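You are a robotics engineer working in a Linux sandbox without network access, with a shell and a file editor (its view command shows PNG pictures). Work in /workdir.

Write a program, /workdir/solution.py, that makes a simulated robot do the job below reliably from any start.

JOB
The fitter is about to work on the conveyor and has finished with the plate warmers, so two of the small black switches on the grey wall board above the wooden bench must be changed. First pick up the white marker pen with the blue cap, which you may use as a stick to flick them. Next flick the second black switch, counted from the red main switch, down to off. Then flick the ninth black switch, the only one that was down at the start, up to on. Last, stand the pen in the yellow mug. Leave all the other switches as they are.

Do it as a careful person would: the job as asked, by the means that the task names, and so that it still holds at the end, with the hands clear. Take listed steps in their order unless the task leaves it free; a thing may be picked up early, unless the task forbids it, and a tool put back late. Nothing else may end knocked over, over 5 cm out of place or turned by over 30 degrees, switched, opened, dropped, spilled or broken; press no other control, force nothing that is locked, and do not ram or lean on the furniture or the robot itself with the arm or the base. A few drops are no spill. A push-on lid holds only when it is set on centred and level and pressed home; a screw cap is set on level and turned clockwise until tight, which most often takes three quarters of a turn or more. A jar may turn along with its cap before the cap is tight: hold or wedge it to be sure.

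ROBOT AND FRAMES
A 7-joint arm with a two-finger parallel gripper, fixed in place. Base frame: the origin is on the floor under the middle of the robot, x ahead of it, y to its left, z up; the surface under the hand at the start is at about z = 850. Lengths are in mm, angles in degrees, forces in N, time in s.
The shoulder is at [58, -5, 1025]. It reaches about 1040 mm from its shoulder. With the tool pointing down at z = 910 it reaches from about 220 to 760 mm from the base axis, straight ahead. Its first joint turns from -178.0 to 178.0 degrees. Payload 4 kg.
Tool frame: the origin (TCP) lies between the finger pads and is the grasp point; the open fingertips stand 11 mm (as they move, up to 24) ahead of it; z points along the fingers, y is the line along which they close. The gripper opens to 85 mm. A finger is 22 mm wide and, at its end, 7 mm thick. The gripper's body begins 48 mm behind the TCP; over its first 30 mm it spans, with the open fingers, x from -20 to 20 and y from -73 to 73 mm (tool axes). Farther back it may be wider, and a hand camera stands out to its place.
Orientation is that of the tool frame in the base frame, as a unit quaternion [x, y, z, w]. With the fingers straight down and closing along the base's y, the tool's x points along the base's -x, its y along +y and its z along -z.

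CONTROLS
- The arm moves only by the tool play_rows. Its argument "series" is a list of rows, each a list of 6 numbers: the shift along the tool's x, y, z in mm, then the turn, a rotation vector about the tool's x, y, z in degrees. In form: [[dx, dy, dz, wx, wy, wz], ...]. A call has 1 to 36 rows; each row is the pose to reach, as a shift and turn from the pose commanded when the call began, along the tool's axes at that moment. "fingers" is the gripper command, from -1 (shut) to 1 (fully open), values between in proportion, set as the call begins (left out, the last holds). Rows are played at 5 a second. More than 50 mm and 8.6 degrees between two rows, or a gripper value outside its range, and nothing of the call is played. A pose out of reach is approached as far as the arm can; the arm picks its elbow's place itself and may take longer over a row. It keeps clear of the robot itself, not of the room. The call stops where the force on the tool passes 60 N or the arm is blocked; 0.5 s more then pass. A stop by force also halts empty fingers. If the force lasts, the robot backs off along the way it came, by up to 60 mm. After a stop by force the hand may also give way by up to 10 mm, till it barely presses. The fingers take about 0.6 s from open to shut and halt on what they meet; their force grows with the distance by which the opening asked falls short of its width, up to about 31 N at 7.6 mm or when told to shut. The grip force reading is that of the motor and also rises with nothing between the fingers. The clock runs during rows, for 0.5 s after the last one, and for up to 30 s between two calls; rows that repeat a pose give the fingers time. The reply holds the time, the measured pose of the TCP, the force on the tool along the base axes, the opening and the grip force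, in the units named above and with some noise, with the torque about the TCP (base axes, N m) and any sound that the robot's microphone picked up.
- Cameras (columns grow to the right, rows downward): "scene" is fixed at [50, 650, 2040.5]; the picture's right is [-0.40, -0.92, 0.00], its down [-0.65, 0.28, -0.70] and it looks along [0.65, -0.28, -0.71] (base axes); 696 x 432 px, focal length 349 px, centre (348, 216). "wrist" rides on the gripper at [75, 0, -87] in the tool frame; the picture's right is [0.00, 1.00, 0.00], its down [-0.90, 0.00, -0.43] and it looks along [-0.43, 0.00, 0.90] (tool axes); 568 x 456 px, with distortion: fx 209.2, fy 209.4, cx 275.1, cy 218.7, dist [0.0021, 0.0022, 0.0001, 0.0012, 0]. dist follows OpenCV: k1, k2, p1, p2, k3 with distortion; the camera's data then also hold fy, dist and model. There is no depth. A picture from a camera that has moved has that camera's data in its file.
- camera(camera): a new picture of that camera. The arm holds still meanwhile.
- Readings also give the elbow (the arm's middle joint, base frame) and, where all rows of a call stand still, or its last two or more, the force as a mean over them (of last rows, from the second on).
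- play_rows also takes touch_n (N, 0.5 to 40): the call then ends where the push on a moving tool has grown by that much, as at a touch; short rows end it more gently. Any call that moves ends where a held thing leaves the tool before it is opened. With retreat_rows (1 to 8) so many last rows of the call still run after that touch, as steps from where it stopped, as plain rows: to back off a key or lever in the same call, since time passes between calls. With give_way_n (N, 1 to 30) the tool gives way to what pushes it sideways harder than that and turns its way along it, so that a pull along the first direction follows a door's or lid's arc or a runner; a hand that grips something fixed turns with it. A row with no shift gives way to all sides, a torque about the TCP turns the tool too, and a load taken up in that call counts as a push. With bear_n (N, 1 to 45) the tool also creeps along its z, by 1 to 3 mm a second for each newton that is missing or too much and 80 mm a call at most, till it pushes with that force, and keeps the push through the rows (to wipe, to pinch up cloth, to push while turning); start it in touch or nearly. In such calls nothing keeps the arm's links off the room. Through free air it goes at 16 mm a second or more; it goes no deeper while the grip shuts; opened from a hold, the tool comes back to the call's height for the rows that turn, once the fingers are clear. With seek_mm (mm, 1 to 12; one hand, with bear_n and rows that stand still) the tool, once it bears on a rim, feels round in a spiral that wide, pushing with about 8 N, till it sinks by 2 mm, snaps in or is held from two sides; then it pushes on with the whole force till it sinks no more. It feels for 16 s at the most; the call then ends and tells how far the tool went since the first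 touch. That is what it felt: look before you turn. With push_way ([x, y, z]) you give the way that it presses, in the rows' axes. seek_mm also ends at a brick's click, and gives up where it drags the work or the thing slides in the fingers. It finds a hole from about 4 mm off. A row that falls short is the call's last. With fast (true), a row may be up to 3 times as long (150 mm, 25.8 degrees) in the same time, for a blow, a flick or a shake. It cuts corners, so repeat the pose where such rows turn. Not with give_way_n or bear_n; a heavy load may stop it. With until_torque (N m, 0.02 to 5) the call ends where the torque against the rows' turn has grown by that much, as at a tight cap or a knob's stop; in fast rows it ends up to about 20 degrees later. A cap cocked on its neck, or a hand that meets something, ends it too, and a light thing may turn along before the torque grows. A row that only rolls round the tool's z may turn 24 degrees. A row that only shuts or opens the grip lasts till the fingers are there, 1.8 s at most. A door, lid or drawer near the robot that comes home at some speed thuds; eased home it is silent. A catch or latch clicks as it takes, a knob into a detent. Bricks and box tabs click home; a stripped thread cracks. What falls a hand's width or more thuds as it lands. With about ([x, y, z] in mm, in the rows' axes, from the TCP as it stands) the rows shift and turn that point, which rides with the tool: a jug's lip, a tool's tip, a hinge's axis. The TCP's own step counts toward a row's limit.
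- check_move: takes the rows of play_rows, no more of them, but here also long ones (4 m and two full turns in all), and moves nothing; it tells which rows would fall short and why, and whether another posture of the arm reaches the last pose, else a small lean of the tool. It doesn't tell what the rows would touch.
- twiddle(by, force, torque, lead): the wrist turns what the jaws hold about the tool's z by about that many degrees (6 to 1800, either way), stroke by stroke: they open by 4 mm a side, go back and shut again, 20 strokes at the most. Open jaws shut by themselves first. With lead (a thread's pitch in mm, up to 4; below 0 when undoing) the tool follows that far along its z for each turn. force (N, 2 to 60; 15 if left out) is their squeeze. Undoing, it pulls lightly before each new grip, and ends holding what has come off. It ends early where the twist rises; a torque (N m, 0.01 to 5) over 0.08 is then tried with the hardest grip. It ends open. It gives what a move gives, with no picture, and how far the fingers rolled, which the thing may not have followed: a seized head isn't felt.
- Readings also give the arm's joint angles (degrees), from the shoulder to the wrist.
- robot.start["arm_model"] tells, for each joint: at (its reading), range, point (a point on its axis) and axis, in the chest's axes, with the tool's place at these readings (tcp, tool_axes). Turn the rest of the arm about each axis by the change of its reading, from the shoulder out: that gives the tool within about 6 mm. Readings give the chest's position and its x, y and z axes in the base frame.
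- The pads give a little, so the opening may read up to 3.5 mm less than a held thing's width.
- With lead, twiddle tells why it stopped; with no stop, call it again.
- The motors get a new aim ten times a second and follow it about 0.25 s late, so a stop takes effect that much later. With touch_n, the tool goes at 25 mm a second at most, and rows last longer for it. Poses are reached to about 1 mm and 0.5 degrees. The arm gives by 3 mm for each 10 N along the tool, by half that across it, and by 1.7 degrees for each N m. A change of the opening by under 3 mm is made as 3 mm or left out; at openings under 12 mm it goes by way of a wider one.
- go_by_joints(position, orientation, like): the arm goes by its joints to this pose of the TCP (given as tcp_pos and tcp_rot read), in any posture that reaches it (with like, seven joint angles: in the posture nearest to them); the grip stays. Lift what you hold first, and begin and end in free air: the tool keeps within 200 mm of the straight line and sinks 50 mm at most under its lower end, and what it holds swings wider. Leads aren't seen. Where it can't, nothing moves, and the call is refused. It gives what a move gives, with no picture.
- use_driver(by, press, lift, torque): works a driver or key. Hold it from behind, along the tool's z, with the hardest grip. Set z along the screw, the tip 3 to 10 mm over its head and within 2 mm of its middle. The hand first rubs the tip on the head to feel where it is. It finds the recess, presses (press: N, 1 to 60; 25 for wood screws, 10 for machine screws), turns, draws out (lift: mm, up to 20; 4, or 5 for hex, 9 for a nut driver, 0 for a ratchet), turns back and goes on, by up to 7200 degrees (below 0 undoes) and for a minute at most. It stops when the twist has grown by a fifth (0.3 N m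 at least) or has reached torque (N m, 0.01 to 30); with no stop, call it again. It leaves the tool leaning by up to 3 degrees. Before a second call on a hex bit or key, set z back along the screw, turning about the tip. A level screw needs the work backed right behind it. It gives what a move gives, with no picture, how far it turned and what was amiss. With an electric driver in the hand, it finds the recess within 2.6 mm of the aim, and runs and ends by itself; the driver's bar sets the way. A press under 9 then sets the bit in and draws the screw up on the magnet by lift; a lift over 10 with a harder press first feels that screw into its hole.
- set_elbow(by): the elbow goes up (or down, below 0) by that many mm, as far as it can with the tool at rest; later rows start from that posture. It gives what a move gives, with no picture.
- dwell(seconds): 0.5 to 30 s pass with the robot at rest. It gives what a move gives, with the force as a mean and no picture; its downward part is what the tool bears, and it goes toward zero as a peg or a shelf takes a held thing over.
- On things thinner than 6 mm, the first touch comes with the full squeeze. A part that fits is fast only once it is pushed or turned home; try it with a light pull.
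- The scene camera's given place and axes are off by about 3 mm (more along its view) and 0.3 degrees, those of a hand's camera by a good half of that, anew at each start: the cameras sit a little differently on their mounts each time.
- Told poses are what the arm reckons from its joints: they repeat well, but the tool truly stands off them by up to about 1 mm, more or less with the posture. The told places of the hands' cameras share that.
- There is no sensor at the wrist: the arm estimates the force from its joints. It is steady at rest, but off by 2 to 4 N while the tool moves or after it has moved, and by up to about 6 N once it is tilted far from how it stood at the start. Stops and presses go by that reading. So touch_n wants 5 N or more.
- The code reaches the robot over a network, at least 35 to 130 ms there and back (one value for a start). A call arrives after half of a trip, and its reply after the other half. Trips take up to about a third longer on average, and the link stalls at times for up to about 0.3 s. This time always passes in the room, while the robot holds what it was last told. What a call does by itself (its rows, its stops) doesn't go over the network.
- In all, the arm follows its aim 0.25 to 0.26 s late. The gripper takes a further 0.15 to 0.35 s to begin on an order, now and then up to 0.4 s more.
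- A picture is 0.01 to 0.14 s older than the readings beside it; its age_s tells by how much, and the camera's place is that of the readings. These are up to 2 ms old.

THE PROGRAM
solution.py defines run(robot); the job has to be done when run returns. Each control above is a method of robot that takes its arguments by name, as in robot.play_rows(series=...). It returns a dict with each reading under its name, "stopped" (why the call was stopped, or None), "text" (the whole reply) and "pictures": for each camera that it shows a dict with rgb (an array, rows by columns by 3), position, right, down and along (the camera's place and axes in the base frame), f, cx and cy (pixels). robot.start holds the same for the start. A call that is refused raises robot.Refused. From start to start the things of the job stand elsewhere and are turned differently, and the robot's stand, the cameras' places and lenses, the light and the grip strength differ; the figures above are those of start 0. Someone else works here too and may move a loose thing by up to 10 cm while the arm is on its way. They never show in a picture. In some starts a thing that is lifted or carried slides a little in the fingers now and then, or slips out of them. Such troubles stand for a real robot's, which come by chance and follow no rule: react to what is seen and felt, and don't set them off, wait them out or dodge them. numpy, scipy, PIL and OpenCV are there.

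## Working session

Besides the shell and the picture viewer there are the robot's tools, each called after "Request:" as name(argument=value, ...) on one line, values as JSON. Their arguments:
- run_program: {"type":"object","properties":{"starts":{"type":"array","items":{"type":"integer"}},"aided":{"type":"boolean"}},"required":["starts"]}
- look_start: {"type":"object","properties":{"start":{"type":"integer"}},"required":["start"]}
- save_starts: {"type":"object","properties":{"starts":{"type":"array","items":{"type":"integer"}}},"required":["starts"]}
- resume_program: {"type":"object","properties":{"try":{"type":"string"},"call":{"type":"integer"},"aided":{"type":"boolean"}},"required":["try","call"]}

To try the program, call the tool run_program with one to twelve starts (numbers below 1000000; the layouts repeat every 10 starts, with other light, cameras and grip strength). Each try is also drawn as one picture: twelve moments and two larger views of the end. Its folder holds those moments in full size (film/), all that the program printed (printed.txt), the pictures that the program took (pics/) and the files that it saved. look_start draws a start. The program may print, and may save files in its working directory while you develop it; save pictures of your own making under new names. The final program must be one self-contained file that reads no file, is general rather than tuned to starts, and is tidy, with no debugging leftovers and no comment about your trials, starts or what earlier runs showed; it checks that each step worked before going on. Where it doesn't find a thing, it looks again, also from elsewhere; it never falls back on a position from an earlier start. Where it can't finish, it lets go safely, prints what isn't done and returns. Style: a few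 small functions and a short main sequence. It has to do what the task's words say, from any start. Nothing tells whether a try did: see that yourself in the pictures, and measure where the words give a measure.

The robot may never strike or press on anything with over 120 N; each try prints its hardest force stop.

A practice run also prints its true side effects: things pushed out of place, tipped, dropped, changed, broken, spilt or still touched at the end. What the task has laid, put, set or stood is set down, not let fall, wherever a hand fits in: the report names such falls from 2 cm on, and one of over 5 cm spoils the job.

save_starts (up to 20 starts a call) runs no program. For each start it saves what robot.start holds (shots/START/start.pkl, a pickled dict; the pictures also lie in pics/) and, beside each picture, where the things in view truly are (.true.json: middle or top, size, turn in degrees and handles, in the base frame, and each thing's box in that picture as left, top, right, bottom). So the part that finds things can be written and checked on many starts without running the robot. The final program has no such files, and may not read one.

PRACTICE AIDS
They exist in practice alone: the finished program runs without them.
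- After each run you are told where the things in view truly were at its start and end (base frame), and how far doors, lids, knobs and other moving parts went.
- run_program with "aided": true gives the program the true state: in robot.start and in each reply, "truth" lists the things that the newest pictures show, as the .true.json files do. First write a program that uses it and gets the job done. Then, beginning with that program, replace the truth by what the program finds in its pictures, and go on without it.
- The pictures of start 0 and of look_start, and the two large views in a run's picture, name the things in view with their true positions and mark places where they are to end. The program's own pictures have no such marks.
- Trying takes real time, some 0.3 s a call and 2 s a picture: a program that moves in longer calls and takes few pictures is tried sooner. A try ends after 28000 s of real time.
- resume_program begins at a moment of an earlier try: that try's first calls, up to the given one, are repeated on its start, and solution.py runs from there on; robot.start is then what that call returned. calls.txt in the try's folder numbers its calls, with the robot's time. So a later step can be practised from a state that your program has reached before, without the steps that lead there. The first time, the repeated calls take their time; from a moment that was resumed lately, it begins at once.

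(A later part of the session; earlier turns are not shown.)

Request:
run_program(starts=[6350,6351,6352,6353,6354,6355,6356,6357,6358,6359])

```text
start 6350: the program ran to its end; ended at 168 s after 115 calls; force stops 0; side effects: none; picture: runs/043_start6350/film.png
truly, at the start (base frame, mm): marker pen middle [436.0, -65.0, 859.0], turned -153.0 degrees; conveyor breaker middle [650.0, 334.0, 1443.0], turned to 60.0 degrees (shut 0.0, open 60.0); warmers breaker middle [650.0, -72.0, 1427.0], turned to -0.0 degrees (shut 0.0, open 60.0); mug middle [382.0, 186.0, 896.0], turned 53.0 degrees; test pump lever middle [580.0, -173.0, 1160.0], turned to -0.0 degrees (shut 0.0, open 30.0); cold tap middle [599.0, 235.0, 936.0], turned -90.0 degrees; standpipe middle [430.0, 345.0, 985.0], turned 0.0 degrees; hot tap middle [599.0, 345.0, 936.0], turned -90.0 degrees; cutlery breaker middle [650.0, 102.0, 1443.0], turned to 60.0 degrees (shut 0.0, open 60.0); lift breaker middle [650.0, 44.0, 1443.0], turned to 60.0 degrees (shut 0.0, open 60.0); glasswashers breaker middle [650.0, 160.0, 1443.0], turned to 60.0 degrees (shut 0.0, open 60.0); potwash breaker middle [650.0, -14.0, 1443.0], turned to 60.0 degrees (shut 0.0, open 60.0); standpipe middle [430.0, 420.0, 985.0], turned 0.0 degrees; extractor breaker middle [650.0, 218.0, 1443.0], turned to 60.0 degrees (shut 0.0, open 60.0); water pump pliers middle [260.0, -99.0, 858.0], turned 85.0 degrees; disposer breaker middle [650.0, 276.0, 1443.0], turned to 60.0 degrees (shut 0.0, open 60.0)
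truly, at the end (base frame, mm): marker pen middle [372.0, 187.0, 921.0], turned -84.0 degrees; conveyor breaker middle [650.0, 334.0, 1427.0], turned to -0.0 degrees (shut 0.0, open 60.0); warmers breaker middle [650.0, -72.0, 1443.0], turned to 60.0 degrees (shut 0.0, open 60.0); mug middle [382.0, 186.0, 896.0], turned 52.0 degrees; water pump pliers middle [260.0, -99.0, 858.0], turned 85.0 degrees; test pump lever middle [580.0, -173.0, 1160.0], turned to -0.0 degrees (shut 0.0, open 30.0); standpipe middle [430.0, 345.0, 985.0], turned 0.0 degrees; cold tap middle [599.0, 235.0, 936.0], turned -90.0 degrees; test pump bleed switch middle [489.0, -270.0, 900.0], turned to -0.0 degrees (shut 0.0, open 90.0); standpipe middle [430.0, 420.0, 985.0], turned 0.0 degrees
truly, parts that move: conveyor breaker turns from 0 (shut) to 60 (open) degrees: 60 at the start, -0 to 60 on the way, -0 at the end; warmers breaker turns from 0 (shut) to 60 (open) degrees: -0 at the start, -0 to 60 on the way, 60 at the end; test pump lever turns from 0 (shut) to 30 (open) degrees: -0 at the start, -0 to -0 on the way, -0 at the end; cutlery breaker turns from 0 (shut) to 60 (open) degrees: 60 at the start, 60 to 60 on the way, 60 at the end; lift breaker turns from 0 (shut) to 60 (open) degrees: 60 at the start, 60 to 60 on the way, 60 at the end; glasswashers breaker turns from 0 (shut) to 60 (open) degrees: 60 at the start, 60 to 60 on the way, 60 at the end; potwash breaker turns from 0 (shut) to 60 (open) degrees: 60 at the start, 60 to 60 on the way, 60 at the end; extractor breaker turns from 0 (shut) to 60 (open) degrees: 60 at the start, 60 to 60 on the way, 60 at the end
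Done: second switch off, ninth switch on, pen in the mug.

start 6351: the program ran to its end; ended at 154 s after 108 calls; force stops 0; side effects: none; picture: runs/043_start6351/film.png
truly, at the start (base frame, mm): marker pen middle [473.0, 116.0, 859.0], turned -123.0 degrees; conveyor breaker middle [700.0, 334.0, 1443.0], turned to 60.0 degrees (shut 0.0, open 60.0); warmers breaker middle [700.0, -72.0, 1427.0], turned to -0.0 degrees (shut 0.0, open 60.0); mug middle [334.0, 394.0, 896.0], turned 165.0 degrees; test pump lever middle [630.0, -173.0, 1160.0], turned to -0.0 degrees (shut 0.0, open 30.0); test pump bleed switch middle [539.0, -270.0, 900.0], turned to -0.0 degrees (shut 0.0, open 90.0); water pump pliers middle [310.0, -99.0, 858.0], turned 85.0 degrees; bench breaker middle [700.0, -130.0, 1443.0], turned to 60.0 degrees (shut 0.0, open 60.0); potwash breaker middle [700.0, -14.0, 1443.0], turned to 60.0 degrees (shut 0.0, open 60.0); crushers breaker middle [700.0, -188.0, 1443.0], turned to 60.0 degrees (shut 0.0, open 60.0); tape measure middle [320.0, -350.0, 883.0], turned -60.0 degrees; lift breaker middle [700.0, 44.0, 1443.0], turned to 60.0 degrees (shut 0.0, open 60.0); baler breaker middle [700.0, -246.0, 1443.0], turned to 60.0 degrees (shut 0.0, open 60.0); cold tap middle [649.0, 235.0, 936.0], turned -90.0 degrees; cutlery breaker middle [700.0, 102.0, 1443.0], turned to 60.0 degrees (shut 0.0, open 60.0)
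truly, at the end (base frame, mm): marker pen middle [345.0, 405.0, 921.0], turned -71.0 degrees; conveyor breaker middle [700.0, 334.0, 1427.0], turned to -0.0 degrees (shut 0.0, open 60.0); warmers breaker middle [700.0, -72.0, 1443.0], turned to 60.0 degrees (shut 0.0, open 60.0); mug middle [334.0, 394.0, 896.0], turned 165.0 degrees; standpipe middle [480.0, 345.0, 985.0], turned 0.0 degrees; standpipe middle [480.0, 420.0, 985.0], turned 0.0 degrees; standpipe middle [480.0, 495.0, 985.0], turned 0.0 degrees; cold tap middle [649.0, 235.0, 936.0], turned -90.0 degrees; hot tap middle [649.0, 345.0, 936.0], turned -90.0 degrees; standpipe middle [480.0, 570.0, 985.0], turned 0.0 degrees; cold tap middle [649.0, 455.0, 936.0], turned -90.0 degrees; water pump pliers middle [310.0, -99.0, 858.0], turned 85.0 degrees
truly, parts that move: conveyor breaker turns from 0 (shut) to 60 (open) degrees: 60 at the start, -0 to 60 on the way, -0 at the end; warmers breaker turns from 0 (shut) to 60 (open) degrees: -0 at the start, -0 to 60 on the way, 60 at the end; test pump lever turns from 0 (shut) to 30 (open) degrees: -0 at the start, -0 to -0 on the way, -0 at the end; test pump bleed switch turns from 0 (shut) to 90 (open) degrees: -0 at the start, -0 to -0 on the way, -0 at the end; bench breaker turns from 0 (shut) to 60 (open) degrees: 60 at the start, 60 to 60 on the way, 60 at the end; potwash breaker turns from 0 (shut) to 60 (open) degrees: 60 at the start, 60 to 60 on the way, 60 at the end; crushers breaker turns from 0 (shut) to 60 (open) degrees: 60 at the start, 60 to 60 on the way, 60 at the end; lift breaker turns from 0 (shut) to 60 (open) degrees: 60 at the start, 60 to 60 on the way, 60 at the end
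Done: second switch off, ninth switch on, pen in the mug.

start 6352: the program ran to its end; ended at 151 s after 108 calls; force stops 0; side effects: none; picture: runs/043_start6352/film.png
truly, at the start (base frame, mm): marker pen middle [66.0, -461.0, 859.0], turned -161.0 degrees; conveyor breaker middle [434.0, -650.0, 1443.0], turned to 60.0 degrees (shut 0.0, open 60.0); warmers breaker middle [28.0, -650.0, 1427.0], turned to -0.0 degrees (shut 0.0, open 60.0); mug middle [449.0, -274.0, 896.0], turned 102.0 degrees; standpipe middle [445.0, -430.0, 985.0], turned -90.0 degrees; standpipe middle [520.0, -430.0, 985.0], turned -90.0 degrees
truly, at the end (base frame, mm): marker pen middle [455.0, -301.0, 918.0], turned 97.0 degrees; conveyor breaker middle [434.0, -650.0, 1427.0], turned to -0.0 degrees (shut 0.0, open 60.0); warmers breaker middle [28.0, -650.0, 1443.0], turned to 60.0 degrees (shut 0.0, open 60.0); mug middle [449.0, -274.0, 896.0], turned 102.0 degrees; standpipe middle [445.0, -430.0, 985.0], turned -90.0 degrees; standpipe middle [520.0, -430.0, 985.0], turned -90.0 degrees; standpipe middle [595.0, -430.0, 985.0], turned -90.0 degrees; standpipe middle [670.0, -430.0, 985.0], turned -90.0 degrees
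truly, parts that move: conveyor breaker turns from 0 (shut) to 60 (open) degrees: 60 at the start, -0 to 60 on the way, -0 at the end; warmers breaker turns from 0 (shut) to 60 (open) degrees: -0 at the start, -0 to 60 on the way, 60 at the end; main breaker turns from 0 (shut) to 60 (open) degrees: 60 at the start, 60 to 60 on the way, 60 at the end; dishwasher breaker turns from 0 (shut) to 60 (open) degrees: 60 at the start, 60 to 60 on the way, 60 at the end; disposer breaker turns from 0 (shut) to 60 (open) degrees: 60 at the start, 60 to 60 on the way, 60 at the end; extractor breaker turns from 0 (shut) to 60 (open) degrees: 60 at the start, 60 to 60 on the way, 60 at the end; glasswashers breaker turns from 0 (shut) to 60 (open) degrees: 60 at the start, 60 to 60 on the way, 60 at the end; cutlery breaker turns from 0 (shut) to 60 (open) degrees: 60 at the start, 60 to 60 on the way, 60 at the end
Done: second switch off, ninth switch on, pen in the mug.

start 6353: the program ran to its end; ended at 158 s after 110 calls; force stops 0; side effects: none; picture: runs/043_start6353/film.png
truly, at the start (base frame, mm): marker pen middle [498.0, 17.0, 859.0], turned 168.0 degrees; conveyor breaker middle [750.0, 234.0, 1443.0], turned to 60.0 degrees (shut 0.0, open 60.0); warmers breaker middle [750.0, -172.0, 1427.0], turned to -0.0 degrees (shut 0.0, open 60.0); mug middle [381.0, 301.0, 896.0], turned 163.0 degrees; standpipe middle [530.0, 245.0, 985.0], turned 0.0 degrees; standpipe middle [530.0, 320.0, 985.0], turned 0.0 degrees; water pump pliers middle [360.0, -199.0, 858.0], turned 85.0 degrees; cold tap middle [699.0, 135.0, 936.0], turned -90.0 degrees; standpipe middle [530.0, 395.0, 985.0], turned 0.0 degrees; test pump lever middle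 [680.0, -273.0, 1160.0], turned to -0.0 degrees (shut 0.0, open 30.0)
truly, at the end (base frame, mm): marker pen middle [402.0, 313.0, 922.0], turned -95.0 degrees; conveyor breaker middle [750.0, 234.0, 1427.0], turned to -0.0 degrees (shut 0.0, open 60.0); warmers breaker middle [750.0, -172.0, 1443.0], turned to 60.0 degrees (shut 0.0, open 60.0); mug middle [381.0, 301.0, 896.0], turned 163.0 degrees; standpipe middle [530.0, 245.0, 985.0], turned 0.0 degrees; standpipe middle [530.0, 320.0, 985.0], turned 0.0 degrees; standpipe middle [530.0, 395.0, 985.0], turned 0.0 degrees; standpipe middle [530.0, 470.0, 985.0], turned 0.0 degrees; cold tap middle [699.0, 135.0, 936.0], turned -90.0 degrees; hot tap middle [699.0, 245.0, 936.0], turned -90.0 degrees
truly, parts that move: conveyor breaker turns from 0 (shut) to 60 (open) degrees: 60 at the start, -0 to 60 on the way, -0 at the end; warmers breaker turns from 0 (shut) to 60 (open) degrees: -0 at the start, -0 to 60 on the way, 60 at the end; test pump lever turns from 0 (shut) to 30 (open) degrees: -0 at the start, -0 to -0 on the way, -0 at the end; top small parts chest drawer slides from 0 (shut) to 315 (open) mm: 0 at the start, 0 to 0 on the way, 0 at the end; top fittings chest drawer slides from 0 (shut) to 315 (open) mm: 0 at the start, 0 to 0 on the way, 0 at the end; second small parts chest drawer slides from 0 (shut) to 315 (open) mm: 0 at the start, 0 to 0 on the way, 0 at the end; extractor breaker turns from 0 (shut) to 60 (open) degrees: 60 at the start, 60 to 60 on the way, 60 at the end; glasswashers breaker turns from 0 (shut) to 60 (open) degrees: 60 at the start, 60 to 60 on the way, 60 at the end
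Done: second switch off, ninth switch on, pen in the mug.

start 6354: the program ran to its end; ended at 158 s after 111 calls; force stops 0; side effects: none; picture: runs/043_start6354/film.png
truly, at the start (base frame, mm): marker pen middle [428.0, 183.0, 859.0], turned -37.0 degrees; conveyor breaker middle [650.0, 434.0, 1443.0], turned to 60.0 degrees (shut 0.0, open 60.0); warmers breaker middle [650.0, 28.0, 1427.0], turned to -0.0 degrees (shut 0.0, open 60.0); mug middle [443.0, 311.0, 896.0], turned 71.0 degrees; test pump lever middle [580.0, -73.0, 1160.0], turned to -0.0 degrees (shut 0.0, open 30.0); water pump pliers middle [260.0, 1.0, 858.0], turned 85.0 degrees; test pump bleed switch middle [489.0, -170.0, 900.0], turned to -0.0 degrees (shut 0.0, open 90.0); tape measure middle [270.0, -250.0, 883.0], turned -60.0 degrees; bench breaker middle [650.0, -30.0, 1443.0], turned to 60.0 degrees (shut 0.0, open 60.0); crushers breaker middle [650.0, -88.0, 1443.0], turned to 60.0 degrees (shut 0.0, open 60.0); baler breaker middle [650.0, -146.0, 1443.0], turned to 60.0 degrees (shut 0.0, open 60.0); potwash breaker middle [650.0, 86.0, 1443.0], turned to 60.0 degrees (shut 0.0, open 60.0)
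truly, at the end (base frame, mm): marker pen middle [453.0, 288.0, 921.0], turned 164.0 degrees; conveyor breaker middle [650.0, 434.0, 1427.0], turned to -0.0 degrees (shut 0.0, open 60.0); warmers breaker middle [650.0, 28.0, 1443.0], turned to 60.0 degrees (shut 0.0, open 60.0); mug middle [443.0, 311.0, 896.0], turned 71.0 degrees; test pump lever middle [580.0, -73.0, 1160.0], turned to -0.0 degrees (shut 0.0, open 30.0); cold tap middle [599.0, 335.0, 936.0], turned -90.0 degrees; standpipe middle [430.0, 445.0, 985.0], turned 0.0 degrees; water pump pliers middle [260.0, 1.0, 858.0], turned 85.0 degrees; test pump bleed switch middle [489.0, -170.0, 900.0], turned to -0.0 degrees (shut 0.0, open 90.0); hot tap middle [599.0, 445.0, 936.0], turned -90.0 degrees; lift breaker middle [650.0, 144.0, 1443.0], turned to 60.0 degrees (shut 0.0, open 60.0); cutlery breaker middle [650.0, 202.0, 1443.0], turned to 60.0 degrees (shut 0.0, open 60.0); potwash breaker middle [650.0, 86.0, 1443.0], turned to 60.0 degrees (shut 0.0, open 60.0); standpipe middle [430.0, 520.0, 985.0], turned 0.0 degrees; glasswashers breaker middle [650.0, 260.0, 1443.0], turned to 60.0 degrees (shut 0.0, open 60.0); extractor breaker middle [650.0, 318.0, 1443.0], turned to 60.0 degrees (shut 0.0, open 60.0)
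truly, parts that move: conveyor breaker turns from 0 (shut) to 60 (open) degrees: 60 at the start, -0 to 60 on the way, -0 at the end; warmers breaker turns from 0 (shut) to 60 (open) degrees: -0 at the start, -0 to 60 on the way, 60 at the end; test pump lever turns from 0 (shut) to 30 (open) degrees: -0 at the start, -0 to -0 on the way, -0 at the end; test pump bleed switch turns from 0 (shut) to 90 (open) degrees: -0 at the start, -0 to -0 on the way, -0 at the end; bench breaker turns from 0 (shut) to 60 (open) degrees: 60 at the start, 60 to 60 on the way, 60 at the end; crushers breaker turns from 0 (shut) to 60 (open) degrees: 60 at the start, 60 to 60 on the way, 60 at the end; baler breaker turns from 0 (shut) to 60 (open) degrees: 60 at the start, 60 to 60 on the way, 60 at the end; potwash breaker turns from 0 (shut) to 60 (open) degrees: 60 at the start, 60 to 60 on the way, 60 at the end
Done: second switch off, ninth switch on, pen in the mug.

start 6355: the program ran to its end; ended at 143 s after 102 calls; force stops 0; side effects: none; picture: runs/043_start6355/film.png
truly, at the start (base frame, mm): marker pen middle [475.0, 32.0, 859.0], turned -4.0 degrees; conveyor breaker middle [750.0, 234.0, 1443.0], turned to 60.0 degrees (shut 0.0, open 60.0); warmers breaker middle [750.0, -172.0, 1427.0], turned to -0.0 degrees (shut 0.0, open 60.0); mug middle [417.0, 285.0, 896.0], turned 137.0 degrees; standpipe middle [530.0, 245.0, 985.0], turned 0.0 degrees; standpipe middle [530.0, 320.0, 985.0], turned 0.0 degrees; water pump pliers middle [360.0, -199.0, 858.0], turned 85.0 degrees; cold tap middle [699.0, 135.0, 936.0], turned -90.0 degrees; standpipe middle [530.0, 395.0, 985.0], turned 0.0 degrees; test pump lever middle [680.0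, -273.0, 1160.0], turned to -0.0 degrees (shut 0.0, open 30.0)
truly, at the end (base frame, mm): marker pen middle [428.0, 284.0, 918.0], turned -99.0 degrees; conveyor breaker middle [750.0, 234.0, 1427.0], turned to -0.0 degrees (shut 0.0, open 60.0); warmers breaker middle [750.0, -172.0, 1443.0], turned to 60.0 degrees (shut 0.0, open 60.0); mug middle [417.0, 285.0, 896.0], turned 137.0 degrees; standpipe middle [530.0, 245.0, 985.0], turned 0.0 degrees; standpipe middle [530.0, 320.0, 985.0], turned 0.0 degrees; standpipe middle [530.0, 395.0, 985.0], turned 0.0 degrees; standpipe middle [530.0, 470.0, 985.0], turned 0.0 degrees; cold tap middle [699.0, 135.0, 936.0], turned -90.0 degrees; hot tap middle [699.0, 245.0, 936.0], turned -90.0 degrees; water pump pliers middle [360.0, -199.0, 858.0], turned 85.0 degrees
truly, parts that move: conveyor breaker turns from 0 (shut) to 60 (open) degrees: 60 at the start, -0 to 60 on the way, -0 at the end; warmers breaker turns from 0 (shut) to 60 (open) degrees: -0 at the start, -0 to 60 on the way, 60 at the end; test pump lever turns from 0 (shut) to 30 (open) degrees: -0 at the start, -0 to -0 on the way, -0 at the end; disposer breaker turns from 0 (shut) to 60 (open) degrees: 60 at the start, 60 to 60 on the way, 60 at the end; extractor breaker turns from 0 (shut) to 60 (open) degrees: 60 at the start, 60 to 60 on the way, 60 at the end; glasswashers breaker turns from 0 (shut) to 60 (open) degrees: 60 at the start, 60 to 60 on the way, 60 at the end; dishwasher breaker turns from 0 (shut) to 60 (open) degrees: 60 at the start, 60 to 60 on the way, 60 at the end; cutlery breaker turns from 0 (shut) to 60 (open) degrees: 60 at the start, 60 to 60 on the way, 60 at the end
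Done: second switch off, ninth switch on, pen in the mug.

start 6356: the program ran to its end; ended at 155 s after 108 calls; force stops 0; side effects: none; picture: runs/043_start6356/film.png
truly, at the start (base frame, mm): marker pen middle [515.0, -67.0, 859.0], turned 78.0 degrees; conveyor breaker middle [750.0, 284.0, 1443.0], turned to 60.0 degrees (shut 0.0, open 60.0); warmers breaker middle [750.0, -122.0, 1427.0], turned to -0.0 degrees (shut 0.0, open 60.0); mug middle [382.0, 234.0, 896.0], turned 127.0 degrees; standpipe middle [530.0, 295.0, 985.0], turned 0.0 degrees; cold tap middle [699.0, 185.0, 936.0], turned -90.0 degrees; test pump lever middle [680.0, -223.0, 1160.0], turned to -0.0 degrees (shut 0.0, open 30.0); standpipe middle [530.0, 370.0, 985.0], turned 0.0 degrees; water pump pliers middle [360.0, -149.0, 858.0], turned 85.0 degrees; hot tap middle [699.0, 295.0, 936.0], turned -90.0 degrees; cutlery breaker middle [750.0, 52.0, 1443.0], turned to 60.0 degrees (shut 0.0, open 60.0); glasswashers breaker middle [750.0, 110.0, 1443.0], turned to 60.0 degrees (shut 0.0, open 60.0); lift breaker middle [750.0, -6.0, 1443.0], turned to 60.0 degrees (shut 0.0, open 60.0); extractor breaker middle [750.0, 168.0, 1443.0], turned to 60.0 degrees (shut 0.0, open 60.0); potwash breaker middle [750.0, -64.0, 1443.0], turned to 60.0 degrees (shut 0.0, open 60.0); standpipe middle [530.0, 445.0, 985.0], turned 0.0 degrees
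truly, at the end (base frame, mm): marker pen middle [395.0, 235.0, 921.0], turned -96.0 degrees; conveyor breaker middle [750.0, 284.0, 1427.0], turned to -0.0 degrees (shut 0.0, open 60.0); warmers breaker middle [750.0, -122.0, 1443.0], turned to 60.0 degrees (shut 0.0, open 60.0); mug middle [382.0, 234.0, 896.0], turned 127.0 degrees; standpipe middle [530.0, 295.0, 985.0], turned 0.0 degrees; water pump pliers middle [360.0, -149.0, 858.0], turned 85.0 degrees; standpipe middle [530.0, 370.0, 985.0], turned 0.0 degrees; standpipe middle [530.0, 445.0, 985.0], turned 0.0 degrees; cold tap middle [699.0, 185.0, 936.0], turned -90.0 degrees
truly, parts that move: conveyor breaker turns from 0 (shut) to 60 (open) degrees: 60 at the start, -0 to 60 on the way, -0 at the end; warmers breaker turns from 0 (shut) to 60 (open) degrees: -0 at the start, -0 to 60 on the way, 60 at the end; test pump lever turns from 0 (shut) to 30 (open) degrees: -0 at the start, -0 to -0 on the way, -0 at the end; cutlery breaker turns from 0 (shut) to 60 (open) degrees: 60 at the start, 60 to 60 on the way, 60 at the end; glasswashers breaker turns from 0 (shut) to 60 (open) degrees: 60 at the start, 60 to 60 on the way, 60 at the end; lift breaker turns from 0 (shut) to 60 (open) degrees: 60 at the start, 60 to 60 on the way, 60 at the end; extractor breaker turns from 0 (shut) to 60 (open) degrees: 60 at the start, 60 to 60 on the way, 60 at the end; potwash breaker turns from 0 (shut) to 60 (open) degrees: 60 at the start, 60 to 60 on the way, 60 at the end
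Done: second switch off, ninth switch on, pen in the mug.

start 6357: the program ran to its end; ended at 163 s after 109 calls; force stops 0; side effects: none; picture: runs/043_start6357/film.png
truly, at the start (base frame, mm): marker pen middle [479.0, -18.0, 859.0], turned 112.0 degrees; conveyor breaker middle [700.0, 284.0, 1443.0], turned to 60.0 degrees (shut 0.0, open 60.0); warmers breaker middle [700.0, -122.0, 1427.0], turned to -0.0 degrees (shut 0.0, open 60.0); mug middle [430.0, 164.0, 896.0], turned 102.0 degrees; standpipe middle [480.0, 295.0, 985.0], turned 0.0 degrees; cold tap middle [649.0, 185.0, 936.0], turned -90.0 degrees; test pump lever middle [630.0, -223.0, 1160.0], turned to -0.0 degrees (shut 0.0, open 30.0); standpipe middle [480.0, 370.0, 985.0], turned 0.0 degrees; hot tap middle [649.0, 295.0, 936.0], turned -90.0 degrees; cutlery breaker middle [700.0, 52.0, 1443.0], turned to 60.0 degrees (shut 0.0, open 60.0); glasswashers breaker middle [700.0, 110.0, 1443.0], turned to 60.0 degrees (shut 0.0, open 60.0); lift breaker middle [700.0, -6.0, 1443.0], turned to 60.0 degrees (shut 0.0, open 60.0); water pump pliers middle [310.0, -149.0, 858.0], turned 85.0 degrees; extractor breaker middle [700.0, 168.0, 1443.0], turned to 60.0 degrees (shut 0.0, open 60.0); potwash breaker middle [700.0, -64.0, 1443.0], turned to 60.0 degrees (shut 0.0, open 60.0); disposer breaker middle [700.0, 226.0, 1443.0], turned to 60.0 degrees (shut 0.0, open 60.0)
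truly, at the end (base frame, mm): marker pen middle [444.0, 155.0, 918.0], turned -112.0 degrees; conveyor breaker middle [700.0, 284.0, 1427.0], turned to -0.0 degrees (shut 0.0, open 60.0); warmers breaker middle [700.0, -122.0, 1443.0], turned to 60.0 degrees (shut 0.0, open 60.0); mug middle [430.0, 164.0, 896.0], turned 102.0 degrees; standpipe middle [480.0, 295.0, 985.0], turned 0.0 degrees; water pump pliers middle [310.0, -149.0, 858.0], turned 85.0 degrees; standpipe middle [480.0, 370.0, 985.0], turned 0.0 degrees; cold tap middle [649.0, 185.0, 936.0], turned -90.0 degrees; test pump lever middle [630.0, -223.0, 1160.0], turned to -0.0 degrees (shut 0.0, open 30.0); standpipe middle [480.0, 445.0, 985.0], turned 0.0 degrees
truly, parts that move: conveyor breaker turns from 0 (shut) to 60 (open) degrees: 60 at the start, -0 to 60 on the way, -0 at the end; warmers breaker turns from 0 (shut) to 60 (open) degrees: -0 at the start, -0 to 60 on the way, 60 at the end; test pump lever turns from 0 (shut) to 30 (open) degrees: -0 at the start, -0 to -0 on the way, -0 at the end; cutlery breaker turns from 0 (shut) to 60 (open) degrees: 60 at the start, 60 to 60 on the way, 60 at the end; glasswashers breaker turns from 0 (shut) to 60 (open) degrees: 60 at the start, 60 to 60 on the way, 60 at the end; lift breaker turns from 0 (shut) to 60 (open) degrees: 60 at the start, 60 to 60 on the way, 60 at the end; extractor breaker turns from 0 (shut) to 60 (open) degrees: 60 at the start, 60 to 60 on the way, 60 at the end; potwash breaker turns from 0 (shut) to 60 (open) degrees: 60 at the start, 60 to 60 on the way, 60 at the end
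Done: second switch off, ninth switch on, pen in the mug.

start 6358: the program ran to its end; ended at 146 s after 103 calls; force stops 0; side effects: none; picture: runs/043_start6358/film.png
truly, at the start (base frame, mm): marker pen middle [499.0, -7.0, 859.0], turned 37.0 degrees; conveyor breaker middle [750.0, 234.0, 1443.0], turned to 60.0 degrees (shut 0.0, open 60.0); warmers breaker middle [750.0, -172.0, 1427.0], turned to -0.0 degrees (shut 0.0, open 60.0); mug middle [418.0, 230.0, 896.0], turned 44.0 degrees; standpipe middle [530.0, 245.0, 985.0], turned 0.0 degrees; water pump pliers middle [360.0, -199.0, 858.0], turned 85.0 degrees; standpipe middle [530.0, 320.0, 985.0], turned 0.0 degrees; cold tap middle [699.0, 135.0, 936.0], turned -90.0 degrees; test pump lever middle [680.0, -273.0, 1160.0], turned to -0.0 degrees (shut 0.0, open 30.0); standpipe middle [530.0, 395.0, 985.0], turned 0.0 degrees
truly, at the end (base frame, mm): marker pen middle [409.0, 236.0, 922.0], turned -86.0 degrees; conveyor breaker middle [750.0, 234.0, 1427.0], turned to -0.0 degrees (shut 0.0, open 60.0); warmers breaker middle [750.0, -172.0, 1443.0], turned to 60.0 degrees (shut 0.0, open 60.0); mug middle [418.0, 230.0, 896.0], turned 44.0 degrees; standpipe middle [530.0, 245.0, 985.0], turned 0.0 degrees; standpipe middle [530.0, 320.0, 985.0], turned 0.0 degrees; standpipe middle [530.0, 395.0, 985.0], turned 0.0 degrees; water pump pliers middle [360.0, -199.0, 858.0], turned 85.0 degrees; cold tap middle [699.0, 135.0, 936.0], turned -90.0 degrees; standpipe middle [530.0, 470.0, 985.0], turned 0.0 degrees; hot tap middle [699.0, 245.0, 936.0], turned -90.0 degrees
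truly, parts that move: conveyor breaker turns from 0 (shut) to 60 (open) degrees: 60 at the start, -0 to 60 on the way, -0 at the end; warmers breaker turns from 0 (shut) to 60 (open) degrees: -0 at the start, -0 to 60 on the way, 60 at the end; test pump lever turns from 0 (shut) to 30 (open) degrees: -0 at the start, -0 to -0 on the way, -0 at the end; extractor breaker turns from 0 (shut) to 60 (open) degrees: 60 at the start, 60 to 60 on the way, 60 at the end; disposer breaker turns from 0 (shut) to 60 (open) degrees: 60 at the start, 60 to 60 on the way, 60 at the end; glasswashers breaker turns from 0 (shut) to 60 (open) degrees: 60 at the start, 60 to 60 on the way, 60 at the end; cutlery breaker turns from 0 (shut) to 60 (open) degrees: 60 at the start, 60 to 60 on the way, 60 at the end; dishwasher breaker turns from 0 (shut) to 60 (open) degrees: 60 at the start, 60 to 60 on the way, 60 at the end
Done: second switch off, ninth switch on, pen in the mug.

start 6359: the program ran to its end; ended at 148 s after 101 calls; force stops 0; side effects: none; picture: runs/043_start6359/film.png
truly, at the start (base frame, mm): marker pen middle [394.0, -229.0, 859.0], turned -56.0 degrees; conveyor breaker middle [696.0, -294.0, 1443.0], turned to 60.0 degrees (shut 0.0, open 60.0); warmers breaker middle [409.0, -581.0, 1427.0], turned to -0.0 degrees (shut 0.0, open 60.0); mug middle [420.0, -21.0, 896.0], turned 133.0 degrees; standpipe middle [548.0, -131.0, 985.0], turned -45.0 degrees; standpipe middle [601.0, -78.0, 985.0], turned -45.0 degrees; standpipe middle [654.0, -25.0, 985.0], turned -45.0 degrees; standpipe middle [707.0, 28.0, 985.0], turned -45.0 degrees; hot tap middle [667.0, -250.0, 936.0], turned -135.0 degrees; cold tap middle [589.0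, -328.0, 936.0], turned -135.0 degrees
truly, at the end (base frame, mm): marker pen middle [443.0, -29.0, 918.0], turned -126.0 degrees; conveyor breaker middle [696.0, -294.0, 1427.0], turned to -0.0 degrees (shut 0.0, open 60.0); warmers breaker middle [409.0, -581.0, 1443.0], turned to 60.0 degrees (shut 0.0, open 60.0); mug middle [420.0, -21.0, 896.0], turned 133.0 degrees; standpipe middle [548.0, -131.0, 985.0], turned -45.0 degrees; standpipe middle [601.0, -78.0, 985.0], turned -45.0 degrees; standpipe middle [654.0, -25.0, 985.0], turned -45.0 degrees; standpipe middle [707.0, 28.0, 985.0], turned -45.0 degrees
truly, parts that move: conveyor breaker turns from 0 (shut) to 60 (open) degrees: 60 at the start, -0 to 60 on the way, -0 at the end; warmers breaker turns from 0 (shut) to 60 (open) degrees: -0 at the start, -0 to 60 on the way, 60 at the end; disposer breaker turns from 0 (shut) to 60 (open) degrees: 60 at the start, 60 to 60 on the way, 60 at the end; extractor breaker turns from 0 (shut) to 60 (open) degrees: 60 at the start, 60 to 60 on the way, 60 at the end; glasswashers breaker turns from 0 (shut) to 60 (open) degrees: 60 at the start, 60 to 60 on the way, 60 at the end; dishwasher breaker turns from 0 (shut) to 60 (open) degrees: 60 at the start, 60 to 60 on the way, 60 at the end; cutlery breaker turns from 0 (shut) to 60 (open) degrees: 60 at the start, 60 to 60 on the way, 60 at the end; lift breaker turns from 0 (shut) to 60 (open) degrees: 60 at the start, 60 to 60 on the way, 60 at the end
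Done: second switch off, ninth switch on, pen in the mug.
```

```bash
cd /workdir; cmp solution.py runs/043_start6350/solution.py && echo "tested file is the final file"; cat runs/043_start635*/printed.txt | sort | uniq -c; python3 - <<'E'
import cv2,glob,numpy as np
ims=[]
for s in range(6350,6360):
    im=cv2.imread(sorted(glob.glob(f'runs/043_start{s}/pics/*wrist.png'))[-1]); im=cv2.resize(im,None,fx=.5,fy=.5,interpolation=cv2.INTER_AREA)
    cv2.putText(im,str(s),(5,20),0,.7,(255,0,255),2); ims.append(im)
h=min(i.shape[0] for i in ims); w=min(i.shape[1] for i in ims); ims=[i[:h,:w] for i in ims]
cv2.imwrite('/tmp/ends.png',np.vstack([np.hstack(ims[:5]),np.hstack(ims[5:])]))
E
```

```text
tested file is the final file
     10 Done: second switch off, ninth switch on, pen in the mug.
```

View /tmp/ends.png

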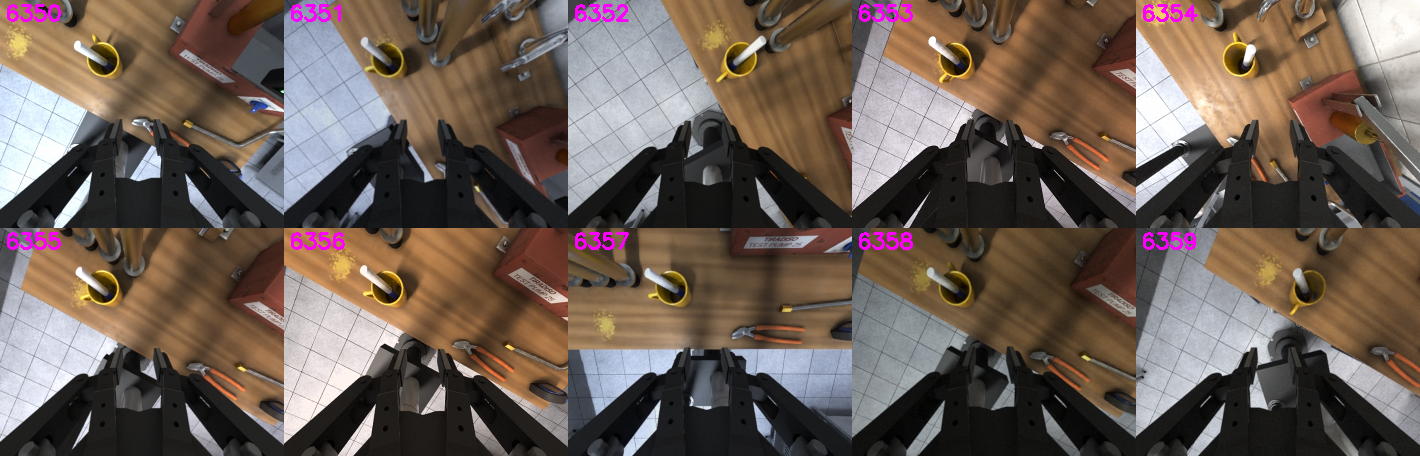

